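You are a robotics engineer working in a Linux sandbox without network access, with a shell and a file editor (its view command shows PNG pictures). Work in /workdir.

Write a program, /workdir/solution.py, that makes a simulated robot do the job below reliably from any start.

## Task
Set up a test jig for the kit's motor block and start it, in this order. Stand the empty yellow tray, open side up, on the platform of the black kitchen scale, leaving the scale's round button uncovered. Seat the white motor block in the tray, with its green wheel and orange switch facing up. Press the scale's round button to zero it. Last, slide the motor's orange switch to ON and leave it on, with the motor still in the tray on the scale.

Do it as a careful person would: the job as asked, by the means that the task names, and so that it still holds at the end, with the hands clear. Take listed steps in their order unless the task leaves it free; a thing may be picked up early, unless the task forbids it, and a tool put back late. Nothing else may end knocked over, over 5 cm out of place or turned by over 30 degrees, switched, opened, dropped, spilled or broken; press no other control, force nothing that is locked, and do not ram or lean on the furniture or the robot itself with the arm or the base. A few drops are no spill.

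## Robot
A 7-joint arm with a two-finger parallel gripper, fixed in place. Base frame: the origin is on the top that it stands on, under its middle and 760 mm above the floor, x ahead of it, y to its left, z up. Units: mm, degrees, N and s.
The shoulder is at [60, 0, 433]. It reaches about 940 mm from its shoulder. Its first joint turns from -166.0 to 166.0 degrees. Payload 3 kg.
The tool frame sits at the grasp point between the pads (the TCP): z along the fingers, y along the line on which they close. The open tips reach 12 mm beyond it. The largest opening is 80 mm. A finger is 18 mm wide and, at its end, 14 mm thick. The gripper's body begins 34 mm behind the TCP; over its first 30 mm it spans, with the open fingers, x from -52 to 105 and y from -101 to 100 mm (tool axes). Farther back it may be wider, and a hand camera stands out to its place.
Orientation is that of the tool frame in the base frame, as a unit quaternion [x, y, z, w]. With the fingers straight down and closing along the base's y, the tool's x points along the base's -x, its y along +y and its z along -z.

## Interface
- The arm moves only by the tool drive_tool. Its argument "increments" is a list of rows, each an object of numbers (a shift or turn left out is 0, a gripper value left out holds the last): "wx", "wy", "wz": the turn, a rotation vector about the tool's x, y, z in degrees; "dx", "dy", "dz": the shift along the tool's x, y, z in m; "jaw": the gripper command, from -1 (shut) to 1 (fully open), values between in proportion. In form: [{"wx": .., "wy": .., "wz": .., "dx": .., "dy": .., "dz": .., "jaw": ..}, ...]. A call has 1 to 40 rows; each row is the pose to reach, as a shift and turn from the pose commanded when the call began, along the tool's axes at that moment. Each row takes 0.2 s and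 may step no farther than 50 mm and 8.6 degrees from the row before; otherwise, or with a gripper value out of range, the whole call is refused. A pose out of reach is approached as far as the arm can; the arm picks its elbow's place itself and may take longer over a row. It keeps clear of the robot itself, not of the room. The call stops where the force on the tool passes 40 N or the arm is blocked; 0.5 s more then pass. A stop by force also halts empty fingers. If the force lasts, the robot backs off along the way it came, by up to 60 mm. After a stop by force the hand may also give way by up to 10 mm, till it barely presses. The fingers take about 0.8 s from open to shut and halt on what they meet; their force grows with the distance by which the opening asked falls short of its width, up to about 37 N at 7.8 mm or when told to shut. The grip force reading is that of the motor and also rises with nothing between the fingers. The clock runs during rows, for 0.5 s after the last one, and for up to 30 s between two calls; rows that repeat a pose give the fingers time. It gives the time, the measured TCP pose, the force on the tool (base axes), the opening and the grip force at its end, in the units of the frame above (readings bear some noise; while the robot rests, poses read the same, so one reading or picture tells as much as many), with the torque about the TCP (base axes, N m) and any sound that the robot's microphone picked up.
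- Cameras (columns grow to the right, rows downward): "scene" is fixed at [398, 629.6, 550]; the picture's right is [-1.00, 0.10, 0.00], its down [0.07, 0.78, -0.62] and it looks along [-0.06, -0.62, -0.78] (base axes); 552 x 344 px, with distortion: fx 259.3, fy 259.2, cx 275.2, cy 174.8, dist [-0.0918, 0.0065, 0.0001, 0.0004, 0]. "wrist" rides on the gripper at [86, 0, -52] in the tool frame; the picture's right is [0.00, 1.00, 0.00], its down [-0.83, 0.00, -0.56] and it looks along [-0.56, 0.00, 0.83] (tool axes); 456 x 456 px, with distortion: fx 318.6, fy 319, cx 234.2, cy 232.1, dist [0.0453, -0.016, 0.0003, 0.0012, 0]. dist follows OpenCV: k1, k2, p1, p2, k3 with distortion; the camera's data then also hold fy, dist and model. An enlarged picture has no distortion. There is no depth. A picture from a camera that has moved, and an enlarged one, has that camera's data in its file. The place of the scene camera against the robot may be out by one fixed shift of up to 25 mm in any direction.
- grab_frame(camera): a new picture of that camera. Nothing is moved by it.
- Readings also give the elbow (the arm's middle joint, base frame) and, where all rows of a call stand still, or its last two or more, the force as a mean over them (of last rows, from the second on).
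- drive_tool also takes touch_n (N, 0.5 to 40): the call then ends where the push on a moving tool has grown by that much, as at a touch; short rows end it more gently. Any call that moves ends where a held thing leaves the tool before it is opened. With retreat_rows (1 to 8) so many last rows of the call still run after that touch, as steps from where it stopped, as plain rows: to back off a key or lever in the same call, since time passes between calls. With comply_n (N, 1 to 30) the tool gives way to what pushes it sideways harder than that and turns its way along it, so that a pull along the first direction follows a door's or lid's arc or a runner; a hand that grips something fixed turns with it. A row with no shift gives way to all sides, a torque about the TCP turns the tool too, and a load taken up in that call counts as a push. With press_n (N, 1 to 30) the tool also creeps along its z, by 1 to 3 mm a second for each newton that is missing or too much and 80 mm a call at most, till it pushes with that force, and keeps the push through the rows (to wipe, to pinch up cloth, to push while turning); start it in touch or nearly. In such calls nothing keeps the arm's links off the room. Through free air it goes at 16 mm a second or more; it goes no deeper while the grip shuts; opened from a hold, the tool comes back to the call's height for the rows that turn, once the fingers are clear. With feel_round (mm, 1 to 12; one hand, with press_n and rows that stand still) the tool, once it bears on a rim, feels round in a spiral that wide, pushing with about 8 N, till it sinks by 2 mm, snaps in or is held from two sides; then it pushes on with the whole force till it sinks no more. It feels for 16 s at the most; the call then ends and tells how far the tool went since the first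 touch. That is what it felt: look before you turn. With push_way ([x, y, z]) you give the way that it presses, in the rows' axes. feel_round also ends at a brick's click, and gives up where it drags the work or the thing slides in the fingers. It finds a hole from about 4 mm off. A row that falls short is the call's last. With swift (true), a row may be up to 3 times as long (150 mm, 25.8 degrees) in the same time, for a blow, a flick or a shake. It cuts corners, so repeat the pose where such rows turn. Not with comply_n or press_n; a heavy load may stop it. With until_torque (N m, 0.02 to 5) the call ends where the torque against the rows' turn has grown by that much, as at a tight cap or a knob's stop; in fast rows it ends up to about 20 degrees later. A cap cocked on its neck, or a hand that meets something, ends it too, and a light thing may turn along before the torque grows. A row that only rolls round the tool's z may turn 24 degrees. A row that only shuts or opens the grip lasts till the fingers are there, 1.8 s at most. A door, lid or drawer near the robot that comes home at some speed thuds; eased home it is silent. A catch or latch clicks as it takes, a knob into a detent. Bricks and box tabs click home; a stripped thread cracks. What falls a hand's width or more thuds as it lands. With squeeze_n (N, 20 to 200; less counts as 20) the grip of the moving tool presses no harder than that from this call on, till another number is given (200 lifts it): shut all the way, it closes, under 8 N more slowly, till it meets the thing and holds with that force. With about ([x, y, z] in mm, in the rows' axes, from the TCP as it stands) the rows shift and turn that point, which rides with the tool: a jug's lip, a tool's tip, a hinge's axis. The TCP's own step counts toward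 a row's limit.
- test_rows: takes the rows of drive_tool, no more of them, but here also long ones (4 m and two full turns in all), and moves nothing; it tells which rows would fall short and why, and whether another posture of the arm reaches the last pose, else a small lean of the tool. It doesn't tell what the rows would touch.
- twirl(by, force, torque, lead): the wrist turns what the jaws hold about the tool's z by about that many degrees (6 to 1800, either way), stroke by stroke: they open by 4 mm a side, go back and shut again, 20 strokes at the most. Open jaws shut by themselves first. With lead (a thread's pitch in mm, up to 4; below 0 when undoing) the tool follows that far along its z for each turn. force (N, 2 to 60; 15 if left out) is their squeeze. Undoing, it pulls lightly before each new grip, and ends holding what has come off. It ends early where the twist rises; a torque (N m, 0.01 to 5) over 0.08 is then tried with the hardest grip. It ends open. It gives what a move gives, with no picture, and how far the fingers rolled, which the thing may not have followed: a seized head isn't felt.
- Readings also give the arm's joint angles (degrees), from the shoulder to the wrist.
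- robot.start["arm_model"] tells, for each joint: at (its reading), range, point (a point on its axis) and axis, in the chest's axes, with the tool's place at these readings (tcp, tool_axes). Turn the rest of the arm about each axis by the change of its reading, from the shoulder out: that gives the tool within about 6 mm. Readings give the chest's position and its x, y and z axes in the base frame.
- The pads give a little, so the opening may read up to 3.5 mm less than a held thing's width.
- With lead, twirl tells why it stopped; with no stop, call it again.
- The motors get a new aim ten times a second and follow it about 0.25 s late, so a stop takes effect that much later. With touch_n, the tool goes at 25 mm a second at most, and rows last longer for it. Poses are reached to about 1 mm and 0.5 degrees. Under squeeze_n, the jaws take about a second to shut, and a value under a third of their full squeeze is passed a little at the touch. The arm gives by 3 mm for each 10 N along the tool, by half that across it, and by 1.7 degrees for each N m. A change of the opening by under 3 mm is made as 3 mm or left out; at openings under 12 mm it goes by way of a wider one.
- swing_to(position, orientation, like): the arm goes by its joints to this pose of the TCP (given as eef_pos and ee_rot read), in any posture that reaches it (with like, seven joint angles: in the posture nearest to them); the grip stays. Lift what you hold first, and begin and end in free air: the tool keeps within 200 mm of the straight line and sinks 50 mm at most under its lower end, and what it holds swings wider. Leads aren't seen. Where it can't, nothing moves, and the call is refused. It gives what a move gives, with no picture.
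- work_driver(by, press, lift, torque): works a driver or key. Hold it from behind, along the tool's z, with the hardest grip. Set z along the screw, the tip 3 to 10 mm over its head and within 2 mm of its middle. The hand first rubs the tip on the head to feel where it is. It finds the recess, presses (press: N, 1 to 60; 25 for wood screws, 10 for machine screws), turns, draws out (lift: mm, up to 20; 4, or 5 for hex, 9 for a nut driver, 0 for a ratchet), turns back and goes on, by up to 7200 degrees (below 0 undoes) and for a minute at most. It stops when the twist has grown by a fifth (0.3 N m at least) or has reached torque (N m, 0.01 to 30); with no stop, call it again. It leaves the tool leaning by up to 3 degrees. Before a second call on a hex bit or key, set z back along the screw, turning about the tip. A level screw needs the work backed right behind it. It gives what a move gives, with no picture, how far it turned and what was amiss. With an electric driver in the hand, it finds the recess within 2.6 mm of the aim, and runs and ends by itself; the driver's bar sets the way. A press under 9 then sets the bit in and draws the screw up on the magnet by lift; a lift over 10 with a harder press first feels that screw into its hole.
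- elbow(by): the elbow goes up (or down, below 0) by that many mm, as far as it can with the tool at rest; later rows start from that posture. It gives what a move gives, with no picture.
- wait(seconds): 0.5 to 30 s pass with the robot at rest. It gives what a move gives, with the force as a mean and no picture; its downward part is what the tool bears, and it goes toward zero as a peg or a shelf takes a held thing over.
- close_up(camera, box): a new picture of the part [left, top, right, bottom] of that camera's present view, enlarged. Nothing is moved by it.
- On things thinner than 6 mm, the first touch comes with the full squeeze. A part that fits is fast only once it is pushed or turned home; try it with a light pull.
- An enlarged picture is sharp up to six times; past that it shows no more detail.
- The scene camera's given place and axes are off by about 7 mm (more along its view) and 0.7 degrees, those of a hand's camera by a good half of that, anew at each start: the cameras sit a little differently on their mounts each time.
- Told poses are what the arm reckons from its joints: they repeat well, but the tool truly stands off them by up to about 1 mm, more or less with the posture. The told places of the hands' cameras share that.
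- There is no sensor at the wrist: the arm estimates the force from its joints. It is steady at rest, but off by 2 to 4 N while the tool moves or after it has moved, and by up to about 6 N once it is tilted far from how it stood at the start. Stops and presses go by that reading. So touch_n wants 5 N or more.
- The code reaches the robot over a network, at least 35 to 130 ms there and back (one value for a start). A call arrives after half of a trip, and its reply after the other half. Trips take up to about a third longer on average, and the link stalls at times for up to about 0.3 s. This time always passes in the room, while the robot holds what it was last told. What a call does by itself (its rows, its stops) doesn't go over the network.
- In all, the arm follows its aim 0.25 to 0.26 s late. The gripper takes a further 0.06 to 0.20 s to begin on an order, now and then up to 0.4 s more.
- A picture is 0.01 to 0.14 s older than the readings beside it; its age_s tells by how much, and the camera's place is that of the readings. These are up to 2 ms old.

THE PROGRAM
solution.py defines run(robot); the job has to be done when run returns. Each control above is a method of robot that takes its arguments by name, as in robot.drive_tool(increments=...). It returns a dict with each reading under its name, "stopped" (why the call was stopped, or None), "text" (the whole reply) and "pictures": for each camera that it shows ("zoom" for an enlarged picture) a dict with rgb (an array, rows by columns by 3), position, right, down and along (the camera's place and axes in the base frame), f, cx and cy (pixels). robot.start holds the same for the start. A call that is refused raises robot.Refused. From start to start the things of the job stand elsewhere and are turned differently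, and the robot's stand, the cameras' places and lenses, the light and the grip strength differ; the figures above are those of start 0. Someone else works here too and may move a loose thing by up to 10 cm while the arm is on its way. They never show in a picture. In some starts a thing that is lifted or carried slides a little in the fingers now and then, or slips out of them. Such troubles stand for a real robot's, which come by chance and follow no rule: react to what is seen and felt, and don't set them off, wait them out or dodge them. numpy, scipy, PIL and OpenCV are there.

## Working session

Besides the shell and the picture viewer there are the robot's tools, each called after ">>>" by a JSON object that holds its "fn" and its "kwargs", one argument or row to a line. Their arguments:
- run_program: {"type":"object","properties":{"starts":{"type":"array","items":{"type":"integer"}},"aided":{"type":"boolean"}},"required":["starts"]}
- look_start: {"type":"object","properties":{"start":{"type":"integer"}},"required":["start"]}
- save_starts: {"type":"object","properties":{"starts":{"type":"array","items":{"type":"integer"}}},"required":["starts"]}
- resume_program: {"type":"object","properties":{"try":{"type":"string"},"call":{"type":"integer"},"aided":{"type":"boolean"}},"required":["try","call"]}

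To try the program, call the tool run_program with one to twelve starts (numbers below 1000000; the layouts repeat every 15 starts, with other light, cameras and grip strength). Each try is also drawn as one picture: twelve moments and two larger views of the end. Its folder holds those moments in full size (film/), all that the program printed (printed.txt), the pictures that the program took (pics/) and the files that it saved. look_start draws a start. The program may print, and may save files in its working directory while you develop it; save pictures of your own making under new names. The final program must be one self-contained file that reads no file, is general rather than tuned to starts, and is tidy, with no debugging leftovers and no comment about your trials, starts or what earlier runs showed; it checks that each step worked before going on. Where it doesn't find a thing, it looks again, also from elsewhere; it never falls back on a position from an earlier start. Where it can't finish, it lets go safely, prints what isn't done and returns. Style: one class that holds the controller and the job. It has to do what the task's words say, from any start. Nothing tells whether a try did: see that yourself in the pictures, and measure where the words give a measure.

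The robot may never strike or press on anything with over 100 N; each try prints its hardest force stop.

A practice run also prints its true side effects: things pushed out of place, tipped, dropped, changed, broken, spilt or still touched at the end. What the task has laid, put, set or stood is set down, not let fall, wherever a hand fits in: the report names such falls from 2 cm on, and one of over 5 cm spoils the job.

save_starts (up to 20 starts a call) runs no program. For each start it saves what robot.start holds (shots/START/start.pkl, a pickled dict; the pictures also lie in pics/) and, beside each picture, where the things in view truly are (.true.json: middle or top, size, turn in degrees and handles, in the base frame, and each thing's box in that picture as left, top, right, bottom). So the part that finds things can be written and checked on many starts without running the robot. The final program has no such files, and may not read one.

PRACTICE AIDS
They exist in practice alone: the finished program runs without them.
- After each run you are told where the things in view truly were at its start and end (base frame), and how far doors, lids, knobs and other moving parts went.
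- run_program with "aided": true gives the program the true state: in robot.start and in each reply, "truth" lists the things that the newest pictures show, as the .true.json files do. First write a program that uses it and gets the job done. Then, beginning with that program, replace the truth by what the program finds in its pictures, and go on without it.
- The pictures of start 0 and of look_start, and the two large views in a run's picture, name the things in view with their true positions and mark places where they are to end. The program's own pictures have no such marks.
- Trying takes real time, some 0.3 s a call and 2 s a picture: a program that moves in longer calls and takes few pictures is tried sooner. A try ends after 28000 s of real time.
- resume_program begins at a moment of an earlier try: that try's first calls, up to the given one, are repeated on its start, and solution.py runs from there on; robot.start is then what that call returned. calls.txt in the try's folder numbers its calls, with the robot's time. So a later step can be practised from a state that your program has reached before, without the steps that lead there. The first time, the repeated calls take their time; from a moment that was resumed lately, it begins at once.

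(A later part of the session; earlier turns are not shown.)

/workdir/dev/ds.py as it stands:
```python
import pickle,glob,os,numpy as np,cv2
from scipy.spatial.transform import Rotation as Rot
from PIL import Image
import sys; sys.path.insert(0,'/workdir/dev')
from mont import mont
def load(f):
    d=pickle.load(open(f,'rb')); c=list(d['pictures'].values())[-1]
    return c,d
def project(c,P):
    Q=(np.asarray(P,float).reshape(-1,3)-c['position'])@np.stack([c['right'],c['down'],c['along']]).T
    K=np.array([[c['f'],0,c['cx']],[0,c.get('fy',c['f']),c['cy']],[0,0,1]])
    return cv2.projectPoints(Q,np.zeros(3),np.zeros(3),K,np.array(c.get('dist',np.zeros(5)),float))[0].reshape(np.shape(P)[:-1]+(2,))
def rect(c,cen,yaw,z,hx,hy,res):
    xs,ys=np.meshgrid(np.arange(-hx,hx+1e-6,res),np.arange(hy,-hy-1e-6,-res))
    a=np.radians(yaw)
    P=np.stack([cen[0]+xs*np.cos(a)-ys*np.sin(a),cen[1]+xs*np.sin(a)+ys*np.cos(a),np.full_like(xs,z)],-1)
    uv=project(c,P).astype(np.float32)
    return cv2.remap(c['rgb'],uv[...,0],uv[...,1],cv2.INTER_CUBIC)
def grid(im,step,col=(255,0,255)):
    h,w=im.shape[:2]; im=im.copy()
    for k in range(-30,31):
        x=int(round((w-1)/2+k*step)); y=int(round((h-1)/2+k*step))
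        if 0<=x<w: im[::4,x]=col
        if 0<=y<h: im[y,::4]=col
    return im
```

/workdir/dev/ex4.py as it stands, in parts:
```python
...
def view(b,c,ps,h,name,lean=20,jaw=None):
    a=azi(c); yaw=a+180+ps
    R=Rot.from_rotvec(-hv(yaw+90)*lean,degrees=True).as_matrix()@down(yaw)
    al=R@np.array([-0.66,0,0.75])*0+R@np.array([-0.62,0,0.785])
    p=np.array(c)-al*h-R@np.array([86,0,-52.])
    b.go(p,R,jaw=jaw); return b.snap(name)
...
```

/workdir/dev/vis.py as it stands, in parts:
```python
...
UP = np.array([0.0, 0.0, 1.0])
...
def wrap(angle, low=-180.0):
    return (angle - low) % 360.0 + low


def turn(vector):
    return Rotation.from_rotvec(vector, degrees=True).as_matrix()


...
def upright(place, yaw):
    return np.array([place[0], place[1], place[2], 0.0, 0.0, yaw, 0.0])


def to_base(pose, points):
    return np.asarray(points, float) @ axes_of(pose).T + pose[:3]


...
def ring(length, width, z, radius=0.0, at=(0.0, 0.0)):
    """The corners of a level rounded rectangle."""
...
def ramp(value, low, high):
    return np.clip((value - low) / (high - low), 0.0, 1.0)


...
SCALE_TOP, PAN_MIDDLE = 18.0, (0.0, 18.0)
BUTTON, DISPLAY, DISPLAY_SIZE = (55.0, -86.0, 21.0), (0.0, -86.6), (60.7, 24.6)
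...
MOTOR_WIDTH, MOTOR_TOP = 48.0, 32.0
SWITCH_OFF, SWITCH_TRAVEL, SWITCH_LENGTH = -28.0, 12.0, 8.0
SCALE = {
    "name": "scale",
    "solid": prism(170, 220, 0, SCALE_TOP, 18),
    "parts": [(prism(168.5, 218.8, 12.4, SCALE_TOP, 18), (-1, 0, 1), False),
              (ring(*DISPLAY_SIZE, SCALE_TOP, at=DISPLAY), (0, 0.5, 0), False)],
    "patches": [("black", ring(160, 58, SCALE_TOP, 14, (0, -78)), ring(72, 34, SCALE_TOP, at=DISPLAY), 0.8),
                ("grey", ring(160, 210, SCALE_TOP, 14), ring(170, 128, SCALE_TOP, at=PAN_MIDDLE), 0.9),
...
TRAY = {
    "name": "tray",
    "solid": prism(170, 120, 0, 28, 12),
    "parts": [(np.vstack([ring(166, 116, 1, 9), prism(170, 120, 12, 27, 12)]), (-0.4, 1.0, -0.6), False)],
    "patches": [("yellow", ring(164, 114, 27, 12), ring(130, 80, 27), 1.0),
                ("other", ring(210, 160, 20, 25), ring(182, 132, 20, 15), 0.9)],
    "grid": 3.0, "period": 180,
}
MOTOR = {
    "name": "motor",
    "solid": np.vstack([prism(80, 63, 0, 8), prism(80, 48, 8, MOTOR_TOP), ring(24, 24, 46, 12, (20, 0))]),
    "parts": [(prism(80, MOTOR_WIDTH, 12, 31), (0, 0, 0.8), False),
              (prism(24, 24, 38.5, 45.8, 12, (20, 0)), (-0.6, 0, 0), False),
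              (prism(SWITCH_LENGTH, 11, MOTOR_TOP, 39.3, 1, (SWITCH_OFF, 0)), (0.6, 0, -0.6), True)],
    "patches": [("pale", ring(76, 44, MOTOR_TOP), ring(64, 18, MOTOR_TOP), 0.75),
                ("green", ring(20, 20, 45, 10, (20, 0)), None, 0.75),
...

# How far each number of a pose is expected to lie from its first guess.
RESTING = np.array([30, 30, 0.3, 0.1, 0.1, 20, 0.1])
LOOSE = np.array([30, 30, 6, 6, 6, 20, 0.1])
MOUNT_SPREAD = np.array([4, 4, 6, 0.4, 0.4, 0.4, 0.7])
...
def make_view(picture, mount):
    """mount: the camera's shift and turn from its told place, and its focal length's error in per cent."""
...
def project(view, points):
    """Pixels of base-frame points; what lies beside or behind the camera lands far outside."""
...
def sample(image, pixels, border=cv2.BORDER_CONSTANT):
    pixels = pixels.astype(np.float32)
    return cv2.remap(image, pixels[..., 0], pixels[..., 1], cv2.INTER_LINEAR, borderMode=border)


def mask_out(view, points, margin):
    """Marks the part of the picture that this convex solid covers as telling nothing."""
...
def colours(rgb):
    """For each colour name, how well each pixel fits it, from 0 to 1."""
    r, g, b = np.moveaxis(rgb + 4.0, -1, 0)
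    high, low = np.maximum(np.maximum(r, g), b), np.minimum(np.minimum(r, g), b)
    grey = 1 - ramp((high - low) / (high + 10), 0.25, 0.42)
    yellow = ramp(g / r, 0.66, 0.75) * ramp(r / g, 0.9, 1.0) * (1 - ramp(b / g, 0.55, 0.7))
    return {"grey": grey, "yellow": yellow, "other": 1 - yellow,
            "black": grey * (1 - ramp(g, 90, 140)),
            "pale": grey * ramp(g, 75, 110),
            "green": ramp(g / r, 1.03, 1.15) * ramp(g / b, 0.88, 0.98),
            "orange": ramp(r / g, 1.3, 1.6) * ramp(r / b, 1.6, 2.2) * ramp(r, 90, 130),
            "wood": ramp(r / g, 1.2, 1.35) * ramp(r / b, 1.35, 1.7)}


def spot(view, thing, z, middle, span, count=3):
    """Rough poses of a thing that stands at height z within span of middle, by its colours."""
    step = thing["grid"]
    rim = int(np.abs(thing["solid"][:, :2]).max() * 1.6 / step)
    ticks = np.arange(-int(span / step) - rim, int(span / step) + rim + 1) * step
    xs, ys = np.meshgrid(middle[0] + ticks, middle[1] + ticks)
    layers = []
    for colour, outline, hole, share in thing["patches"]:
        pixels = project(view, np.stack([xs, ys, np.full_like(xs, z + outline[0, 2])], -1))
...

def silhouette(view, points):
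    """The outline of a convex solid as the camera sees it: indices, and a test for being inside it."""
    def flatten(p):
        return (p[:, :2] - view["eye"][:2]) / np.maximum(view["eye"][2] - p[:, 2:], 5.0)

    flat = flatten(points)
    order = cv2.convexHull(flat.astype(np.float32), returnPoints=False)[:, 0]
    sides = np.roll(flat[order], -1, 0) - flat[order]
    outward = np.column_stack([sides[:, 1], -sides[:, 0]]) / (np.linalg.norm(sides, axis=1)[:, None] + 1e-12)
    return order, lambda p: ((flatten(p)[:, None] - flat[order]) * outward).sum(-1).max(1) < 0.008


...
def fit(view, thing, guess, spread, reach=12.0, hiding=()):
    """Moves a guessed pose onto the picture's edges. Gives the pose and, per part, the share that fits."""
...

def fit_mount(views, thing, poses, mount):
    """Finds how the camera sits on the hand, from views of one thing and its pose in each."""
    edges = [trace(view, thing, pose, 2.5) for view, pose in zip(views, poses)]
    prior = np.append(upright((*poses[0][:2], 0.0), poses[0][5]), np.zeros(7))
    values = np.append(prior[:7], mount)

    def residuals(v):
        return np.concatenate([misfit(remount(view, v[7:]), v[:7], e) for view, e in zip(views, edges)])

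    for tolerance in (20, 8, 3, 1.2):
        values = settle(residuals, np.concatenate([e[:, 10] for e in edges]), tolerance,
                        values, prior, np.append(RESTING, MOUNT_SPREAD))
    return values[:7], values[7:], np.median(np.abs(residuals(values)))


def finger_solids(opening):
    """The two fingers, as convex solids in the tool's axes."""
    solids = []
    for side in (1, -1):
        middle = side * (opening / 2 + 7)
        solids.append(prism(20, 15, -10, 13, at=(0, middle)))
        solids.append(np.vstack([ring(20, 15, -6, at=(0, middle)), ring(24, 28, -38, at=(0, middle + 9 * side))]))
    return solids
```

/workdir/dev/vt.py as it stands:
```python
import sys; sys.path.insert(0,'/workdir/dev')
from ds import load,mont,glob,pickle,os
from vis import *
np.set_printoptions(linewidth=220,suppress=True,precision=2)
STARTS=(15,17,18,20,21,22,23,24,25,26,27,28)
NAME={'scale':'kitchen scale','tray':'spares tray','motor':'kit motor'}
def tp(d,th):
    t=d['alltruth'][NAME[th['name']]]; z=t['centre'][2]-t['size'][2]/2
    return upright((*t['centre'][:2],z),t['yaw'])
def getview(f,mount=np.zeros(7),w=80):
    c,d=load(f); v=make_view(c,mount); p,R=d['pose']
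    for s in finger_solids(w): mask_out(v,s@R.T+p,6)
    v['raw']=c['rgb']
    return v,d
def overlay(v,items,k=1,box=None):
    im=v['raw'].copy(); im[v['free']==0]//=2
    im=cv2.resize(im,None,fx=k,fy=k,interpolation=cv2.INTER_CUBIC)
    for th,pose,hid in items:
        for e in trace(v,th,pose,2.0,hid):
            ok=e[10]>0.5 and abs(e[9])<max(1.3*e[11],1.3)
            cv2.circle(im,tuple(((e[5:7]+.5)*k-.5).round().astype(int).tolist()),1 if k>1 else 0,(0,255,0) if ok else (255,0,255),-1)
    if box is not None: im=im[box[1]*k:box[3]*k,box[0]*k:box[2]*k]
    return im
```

```bash
cd /workdir; python3 - <<'E'
s=open('dev/vis.py').read()
a=s.index('    "patches": [("black"'); b=s.index('}\nTRAY')
s=s[:a]+'''    "patches": [("grey", ring(160, 210, SCALE_TOP, 14), ring(170, 128, SCALE_TOP, at=PAN_MIDDLE), 1.0),
                ("coloured", ring(204, 254, SCALE_TOP, 30), ring(180, 230, SCALE_TOP, 20), 0.9),
                ("pale", ring(57, 21, SCALE_TOP, at=DISPLAY), None, 0.7)],
    "grid": 4.0, "period": 360,
'''+s[b:]
s=s.replace('''ring(182, 132, 20, 15), 0.9)],
    "grid": 3.0''','''ring(182, 132, 20, 15), 0.9)],
    "grid": 4.0''')
a=s.index('    "patches": [("pale", ring(76'); b=s.index('}\n\n# How far')
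s=s[:a]+'''    "patches": [("pale", ring(38, 46, MOTOR_TOP, at=(-20, 0)), ring(30, 16, MOTOR_TOP, at=(-22, 0)), 0.9),
                ("pale", ring(38, 46, MOTOR_TOP, at=(20, 0)), ring(30, 30, MOTOR_TOP, 15, (20, 0)), 0.9),
                ("green", ring(20, 20, 45, 10, (20, 0)), None, 0.7),
                ("orange", ring(22, 11, 38, at=(SWITCH_OFF + SWITCH_TRAVEL / 2, 0)), None, 0.3)],
    "grid": 2.5, "period": 360,
'''+s[b:]
s=s.replace('''    return {"grey": grey, "yellow": yellow, "other": 1 - yellow,
            "black": grey * (1 - ramp(g, 90, 140)),
''','''    return {"grey": grey, "coloured": 1 - grey, "yellow": yellow, "other": 1 - yellow,
''')
a=s.index('def spot('); b=s.index('def silhouette')
s=s[:a]+'''def spot(view, thing, z, middle, span):
    """Rough poses of a thing that stands at height z within span of middle, by its colours."""
    step = thing["grid"]
    rim = int(np.abs(thing["solid"][:, :2]).max() * 1.6 / step)
    ticks = np.arange(-int(span / step) - rim, int(span / step) + rim + 1) * step
    xs, ys = np.meshgrid(middle[0] + ticks, middle[1] + ticks)
    yaws = np.arange(0, thing["period"], 10)
    score = np.tile(np.hypot(xs - middle[0], ys - middle[1]) <= span, (len(yaws), 1, 1)).astype(np.float32)
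    for colour, outline, hole, share in thing["patches"]:
        pixels = project(view, np.stack([xs, ys, np.full_like(xs, z + outline[0, 2])], -1))
        seen = sample(view["free"], pixels).astype(np.float32)
        fitting = colours(sample(view["rgb"], pixels))[colour] * seen + 0.5 * share * (1 - seen)
        for k, yaw in enumerate(yaws):
            kernel = np.zeros((2 * rim + 1, 2 * rim + 1), np.float32)
            for shape, value in ((outline, 1), (hole, 0)):
                if shape is not None:
                    corners = (shape @ turn(yaw * UP).T)[:, :2] / step + rim
                    cv2.fillConvexPoly(kernel, np.round(corners * 16).astype(np.int32), value, shift=4)
            mean = cv2.filter2D(fitting.astype(np.float32), -1, kernel / kernel.sum())
            score[k] *= 0.1 + 0.9 * np.minimum(mean / share, 1.0 + 0.1 * mean)
    found = []
    while len(found) < 6 and score.max() > 0.3:
        k, row, column = np.unravel_index(score.argmax(), score.shape)
        found.append(upright((xs[row, column], ys[row, column], z), yaws[k]))
        alike = np.abs(wrap((yaws - yaws[k]) * 360 / thing["period"])) <= 30
        score[alike] *= np.hypot(xs - xs[row, column], ys - ys[row, column]) > 7 * step
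    return found


'''+s[b:]
s=s.replace('''def fit_mount(''','''def in_view(view, thing, pose):
    """The share of a thing's corners that the picture shows."""
    return sample(view["free"], project(view, to_base(pose, thing["solid"]))[None]).mean()


def detect(view, thing, z, middle, span, spread):
    """The best fitting pose near middle, and how well it fits; (None, 0) if nothing looks like the thing."""
    best, best_score = None, 0.0
    for guess in spot(view, thing, z, middle, span):
        pose, shares = fit(view, thing, guess, spread, 14.0)
        shares = np.nan_to_num(shares)
        score = (shares.mean() + shares.min()) / 2 * min(1.0, 0.4 + 0.75 * in_view(view, thing, pose))
        if score > best_score:
            best, best_score = pose, score
        if score > 0.92:
            break
    return best, best_score


def fit_mount(''')
open('dev/vis.py','w').write(s)
E
cat > /tmp/t5.py <<'E'
import sys; sys.path.insert(0,'/workdir/dev')
from vt import *
import time,json,collections
M=pickle.load(open('dev/mounts.pkl','rb'))
def foot(v):
    a=v['axes'][2]; return v['eye']+a*min(v['eye'][2]/max(-a[2],.2),900)
R=collections.defaultdict(list)
def test(tag,v,th,T,spread,span,mid=None):
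    t0=time.time()
    vis=in_view(v,th,T)
    p,sc=detect(v,th,T[2],foot(v) if mid is None else mid,span,spread)
    ok=p is not None and np.hypot(*(p-T)[:2])<TOL and abs(wrap((p-T)[5]*360/th['period'])*th['period']/360)<6
    if vis>.9: R[th['name'],'vis'].append((round(sc*ok,2),tag))
    if not ok and p is not None: R[th['name'],'bad'].append((-round(sc,2),tag,round(np.hypot(*(p-T)[:2]))))
    return time.time()-t0
tt=[]
if sys.argv[1]=='w':
  TOL=14
  for s in STARTS:
    for n in ('sc0','sc1','sc2','tr0','t5','m0_0','m0_110h','m5','m6'):
        try: v,d=getview(f'runs/006_start{s}/{n}.pkl',M[s] if n[:2]!='sc' else np.zeros(7))
        except: continue
        for th in (SCALE,TRAY,MOTOR):
            try: T=tp(d,th)
            except KeyError: T=upright((0,0,0),0)
            tt.append(test(f'{s}{n}',v,th,T,LOOSE*[1,1,1,.15,.15,1,1] if n[:2]=='sc' else RESTING,380))
else:
  for s in range(15):
    d=pickle.load(open(f'shots/{s}/start.pkl','rb'))
    tr={}
    for c in ('wrist','scene'):
        for t in json.load(open(f'shots/{s}/pics/000_{c}.true.json'))['things']:
            if 'foot_top_z' in t: tr[t['name']]=t
    for c in ('wrist','scene'):
        v=make_view(d['pictures'][c],np.zeros(7)); TOL=18 if c=='wrist' else 60
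        if c=='wrist':
            for so in finger_solids(80): mask_out(v,so@Rotation.from_quat(d['ee_rot']).as_matrix().T+d['eef_pos'],6)
        for th in (SCALE,TRAY,MOTOR):
            try: T=tp({'alltruth':tr},th)
            except KeyError: continue
            tt.append(test(f'{s}{c[0]}',v,th,T,LOOSE*[1,1,1 if c=='wrist' else 3,.15,.15,1,1],380 if c=='wrist' else 600,None if c=='wrist' else (500,200)))
for k in sorted(R): print(k,len(R[k]),' '.join(':'.join(map(str,x)) for x in sorted(R[k])[:12]))
print(np.mean(tt),np.max(tt))
E
export OMP_NUM_THREADS=1; python3 /tmp/t5.py w 2>&1 & python3 /tmp/t5.py s > /tmp/m.txt 2>&1; wait; cat /tmp/m.txt
```

```text
('motor', 'bad') 15 -0.37:17sc0:555 -0.22:21sc1:501 -0.21:17sc1:552 -0.19:20sc1:584 -0.18:17t5:554 -0.16:27sc1:523 -0.11:26t5:614 -0.1:26sc1:625 -0.09:23sc1:497 -0.08:21t5:24 -0.04:18sc0:603 -0.04:18t5:528
('motor', 'vis') 53 0.32:27tr0 0.67:28sc0 0.75:18m0_0 0.83:28m5 0.87:15m0_110h 0.89:17m5 0.89:20m6 0.89:26tr0 0.9:24m6 0.91:15m0_0 0.91:28tr0 0.92:15m6
('scale', 'bad') 34 -0.31:20tr0:508 -0.31:27m0_0:696 -0.3:23tr0:338 -0.3:26m0_0:511 -0.3:26tr0:506 -0.24:24tr0:365 -0.23:17m0_0:455 -0.23:18m0_110h:480 -0.22:25m0_0:522 -0.2:24m0_110h:319 -0.19:22m0_0:423 -0.19:25tr0:514
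('scale', 'vis') 69 0.48:23sc2 0.48:25sc2 0.48:28sc2 0.51:17sc2 0.53:27sc2 0.55:26sc2 0.56:20sc2 0.66:22sc2 0.67:15sc2 0.67:18sc2 0.68:21sc2 0.69:24sc2
('tray', 'bad') 14 -0.71:20sc2:35 -0.56:20m6:33 -0.14:17m0_0:649 -0.07:21m0_110h:267 -0.03:24m0_0:608 -0.02:23m0_0:572 -0.02:23m0_110h:667 -0.01:27m0_110h:674 -0.0:17m0_110h:274 -0.0:18m0_0:446 -0.0:24m0_110h:155 -0.0:25m0_0:588
('tray', 'vis') 43 0.95:26t5 0.96:15sc0 0.96:20sc0 0.97:20tr0 0.97:26m5 0.97:26sc0 0.98:18tr0 0.98:22sc0 0.98:25tr0 0.99:18sc0 0.99:18t5 0.99:22tr0
0.5004888015028871 1.083057165145874
('motor', 'bad') 14 -0.45:1s:577 -0.44:5s:351 -0.4:11s:524 -0.39:12s:476 -0.37:14s:450 -0.36:8w:434 -0.34:10s:23 -0.34:1w:524 -0.34:7s:724 -0.29:11w:446 -0.28:2w:308 -0.26:0s:333
('motor', 'vis') 20 0.0:10s 0.0:11s 0.0:12s 0.0:14s 0.0:1s 0.0:1w 0.0:4s 0.0:5s 0.0:7s 0.0:9s 0.28:10w 0.81:9w
('scale', 'bad') 5 -0.51:7s:468 -0.49:2w:553 -0.42:1w:576 -0.41:8w:590 -0.38:7w:584
('scale', 'vis') 12 0.0:7s 0.76:8s 0.81:12s 0.9:5s 0.93:12w 0.93:6s 0.99:0s 0.99:9s 1.0:10s 1.0:13s 1.0:13w 1.0:9w
('tray', 'bad') 2 -0.36:3w:460 -0.22:14w:681
('tray', 'vis') 22 0.64:10s 0.88:5w 0.94:9w 0.95:11s 0.97:14s 0.99:0w 0.99:13w 0.99:1s 0.99:4s 1.0:0s 1.0:12s 1.0:12w
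0.7626607766965541 2.103743553161621
```

```bash
cd /workdir; python3 - <<'E'
s=open('dev/vis.py').read()
s=s.replace('''def finger_solids(''','''def figures_width(view, scale):
    """How wide the writing on the scale's display is, or None where it can't be read."""
    xs, ys = np.meshgrid(np.arange(-27, 27.1, 0.5), np.arange(-9, 9.1, 0.5))
    pixels = project(view, to_base(scale, np.stack([xs + DISPLAY[0], ys + DISPLAY[1], np.full_like(xs, SCALE_TOP)], -1)))
    shade = sample(view["rgb"], pixels)[..., 1]
    ground = cv2.morphologyEx(shade, cv2.MORPH_CLOSE, np.ones((13, 13), np.uint8))
    columns = xs[0, (shade < 0.72 * ground).sum(0) >= 4]
    if sample(view["free"], pixels).mean() < 0.98 or len(columns) < 15:
        return None
    if (ground > 250).mean() > 0.1 or ground.min() < 0.6 * ground.max():
        return None
    return 2 * np.abs(columns).max()


def switch_travel(view, motor):
    """The motor's pose with its switch's travel measured, or None where the switch doesn't show."""
    spread = np.append(RESTING[:6], 4.0)
    tries = [fit(view, MOTOR, np.append(motor[:6], slide), spread, 4.0) for slide in np.linspace(0, SWITCH_TRAVEL, 4)]
    pose, shares = max(tries, key=lambda t: np.nan_to_num(t[1][2]))
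    return pose if np.nan_to_num(shares).min() > 0.55 else None


def finger_solids(''')
open('dev/vis.py','w').write(s)
E
cat > /tmp/t6.py <<'E'
import sys; sys.path.insert(0,'/workdir/dev')
from vt import *
M=pickle.load(open('dev/mounts.pkl','rb'))
for s in STARTS:
    o=[]
    for n in ('sc0','sc1','sc2','t5','m5','m6'):
        try: v,d=getview(f'runs/006_start{s}/{n}.pkl',M[s])
        except: continue
        o.append(figures_width(v,fit(v,SCALE,tp(d,SCALE),RESTING,3)[0]))
        if n[0]=='m':
            p=switch_travel(v,tp(d,MOTOR)); o.append('s%s'%(None if p is None else round(p[6],1)))
    print(s,*o)
import collections
R=collections.defaultdict(list)
for s in STARTS:
    for f in sorted(glob.glob(f'runs/006_start{s}/[tm][0-9]_*.pkl'))+glob.glob(f'runs/006_start{s}/[tm]3.pkl'):
        n=os.path.basename(f)[:-4]; th=TRAY if n[0]=='t' else MOTOR
        k=n[0]+n[2:] if '_' in n else n
        if k in('m_0','m_f'): continue
        v,d=getview(f,M[s],{'t3':3,'m3':48,'m_g':48}.get(k,40 if n[0]=='t' else 80))
        if k in('t3','m3'):
            mask_out(v,to_base(tp(d,th),th['solid']),8); th=SCALE if k=='t3' else TRAY
        T=tp(d,th); p,sh=fit(v,th,T,RESTING*[.15,.15,1,1,1,.15,1],6)
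        R[k].append('%.2f/%.0f'%(sh[0],np.hypot(*(p-T)[:2])))
for k in R: print(k,*R[k])
E
python3 /tmp/t6.py; grep -h '^jaw 0' runs/006*/printed.txt | awk '{printf "%s/%s ", $3,$4}'; grep -h 'stop\|left the' runs/006_start23/printed.txt | sed -E 's/.* q \[[^]]*\]//' | sort | uniq -c | cut -c1-260
```

```text
15 30.0 29.0 None 49.0 50.0 s-0.5 50.0 s-0.2
17 30.0 29.0 None 49.0 51.0 s-0.3 50.0 s-0.1
18 30.0 29.0 None 49.0 50.0 s0.2 50.0 s-0.4
20 30.0 29.0 None 30.0 49.0 s-0.6 48.0 s-0.1
21 29.0 29.0 None 48.0 50.0 s0.0 50.0 s0.1
22 30.0 29.0 None 48.0 50.0 s0.5 50.0 s-0.1
23 30.0 29.0 None 49.0 49.0 sNone 48.0 sNone
24 30.0 29.0 None 49.0 51.0 s0.1 50.0 s-0.1
25 30.0 29.0 None 48.0 48.0 sNone 49.0 sNone
26 30.0 29.0 None 31.0 49.0 s-0.6 49.0 s0.0
27 30.0 29.0 None 49.0 51.0 s0.1 50.0 s-0.4
28 30.0 28.0 None 47.0 50.0 s-0.3 49.0 s-0.0
m_110h 1.00/1 1.00/2 1.00/1 1.00/1 1.00/0 1.00/1 1.00/1 1.00/1 1.00/1 1.00/1 0.99/1 1.00/1 1.00/1 1.00/1 1.00/1 1.00/1 1.00/2 1.00/1 1.00/1 1.00/0 1.00/1 1.00/0
m_45h 1.00/1 1.00/1 0.96/1 1.00/0 1.00/1 1.00/1 0.88/1 1.00/1 1.00/1 1.00/1 1.00/1 1.00/1 1.00/1 1.00/1 1.00/2 1.00/1 1.00/1 1.00/2 0.99/1 1.00/1 1.00/1 0.99/0
m_0h 0.94/1 0.94/1 1.00/0 1.00/1 1.00/1 1.00/1 1.00/1 1.00/0 0.99/1 0.93/0 1.00/1 1.00/1 1.00/1 1.00/1 1.00/1 1.00/1 1.00/1 1.00/1 1.00/1 1.00/0 0.90/0
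m_g 0.94/1 0.91/2 1.00/1 1.00/2 1.00/1 1.00/2 1.00/1 1.00/1 0.99/1 0.88/1 1.00/1 1.00/1 1.00/1 1.00/1 1.00/1 1.00/1 1.00/1 1.00/1 1.00/1 1.00/0 0.92/1
t_130 1.00/2 1.00/1 1.00/2 1.00/1 1.00/2 1.00/1 1.00/1 1.00/0 1.00/0 1.00/1 1.00/1 1.00/1 1.00/0 1.00/1 1.00/1 1.00/1
t_22 0.63/1 1.00/1 0.91/2 0.99/2 0.87/1 0.95/1 0.99/1 0.88/1 0.78/1 1.00/0 0.93/1 0.78/1
t_55 0.99/1 1.00/1 1.00/2 1.00/2 0.98/2 0.89/1 0.98/1 0.98/1 1.00/0 0.99/1 0.99/1 1.00/0 1.00/1 1.00/2 0.76/4 0.98/1
m3 1.00/1 1.00/0 1.00/1 0.00/0 1.00/1 1.00/1 0.82/1 1.00/1 0.00/0 1.00/0 1.00/1
t3 1.00/2 1.00/1 1.00/2 1.00/1 1.00/1 1.00/1 1.00/1 1.00/1 1.00/0 0.88/1 1.00/1 1.00/0
2.7/23.6 48.0/24.0 2.9/25.0 48.0/24.8 48.0/25.1 2.8/39.1 48.8/38.8 47.6/39.2 0.0/17.0 47.9/20.7 47.9/21.1 2.7/36.9 47.9/36.5 3.0/21.7 48.0/22.1 48.0/22.3 2.8/32.3 47.9/32.2 2.7/23.1 48.0/22.9 48.0/23.2 2.9/34.6 0.0/27.5 0.0/24.9 0.0/25.5 0.0/25.9 0.0/32.4 47.8/42.2 47.8/41.6 2.9/21.2 47.9/20.9 2.9/24.6 48.0/24.9       1  stopped in row 7: the held thing left the tool; the commanded pose is now the measured one []
      1  stopped in row 8: the force on the tool changed by as much as was asked; the commanded pose now lies on the row's line, as far along as the tool got []
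```

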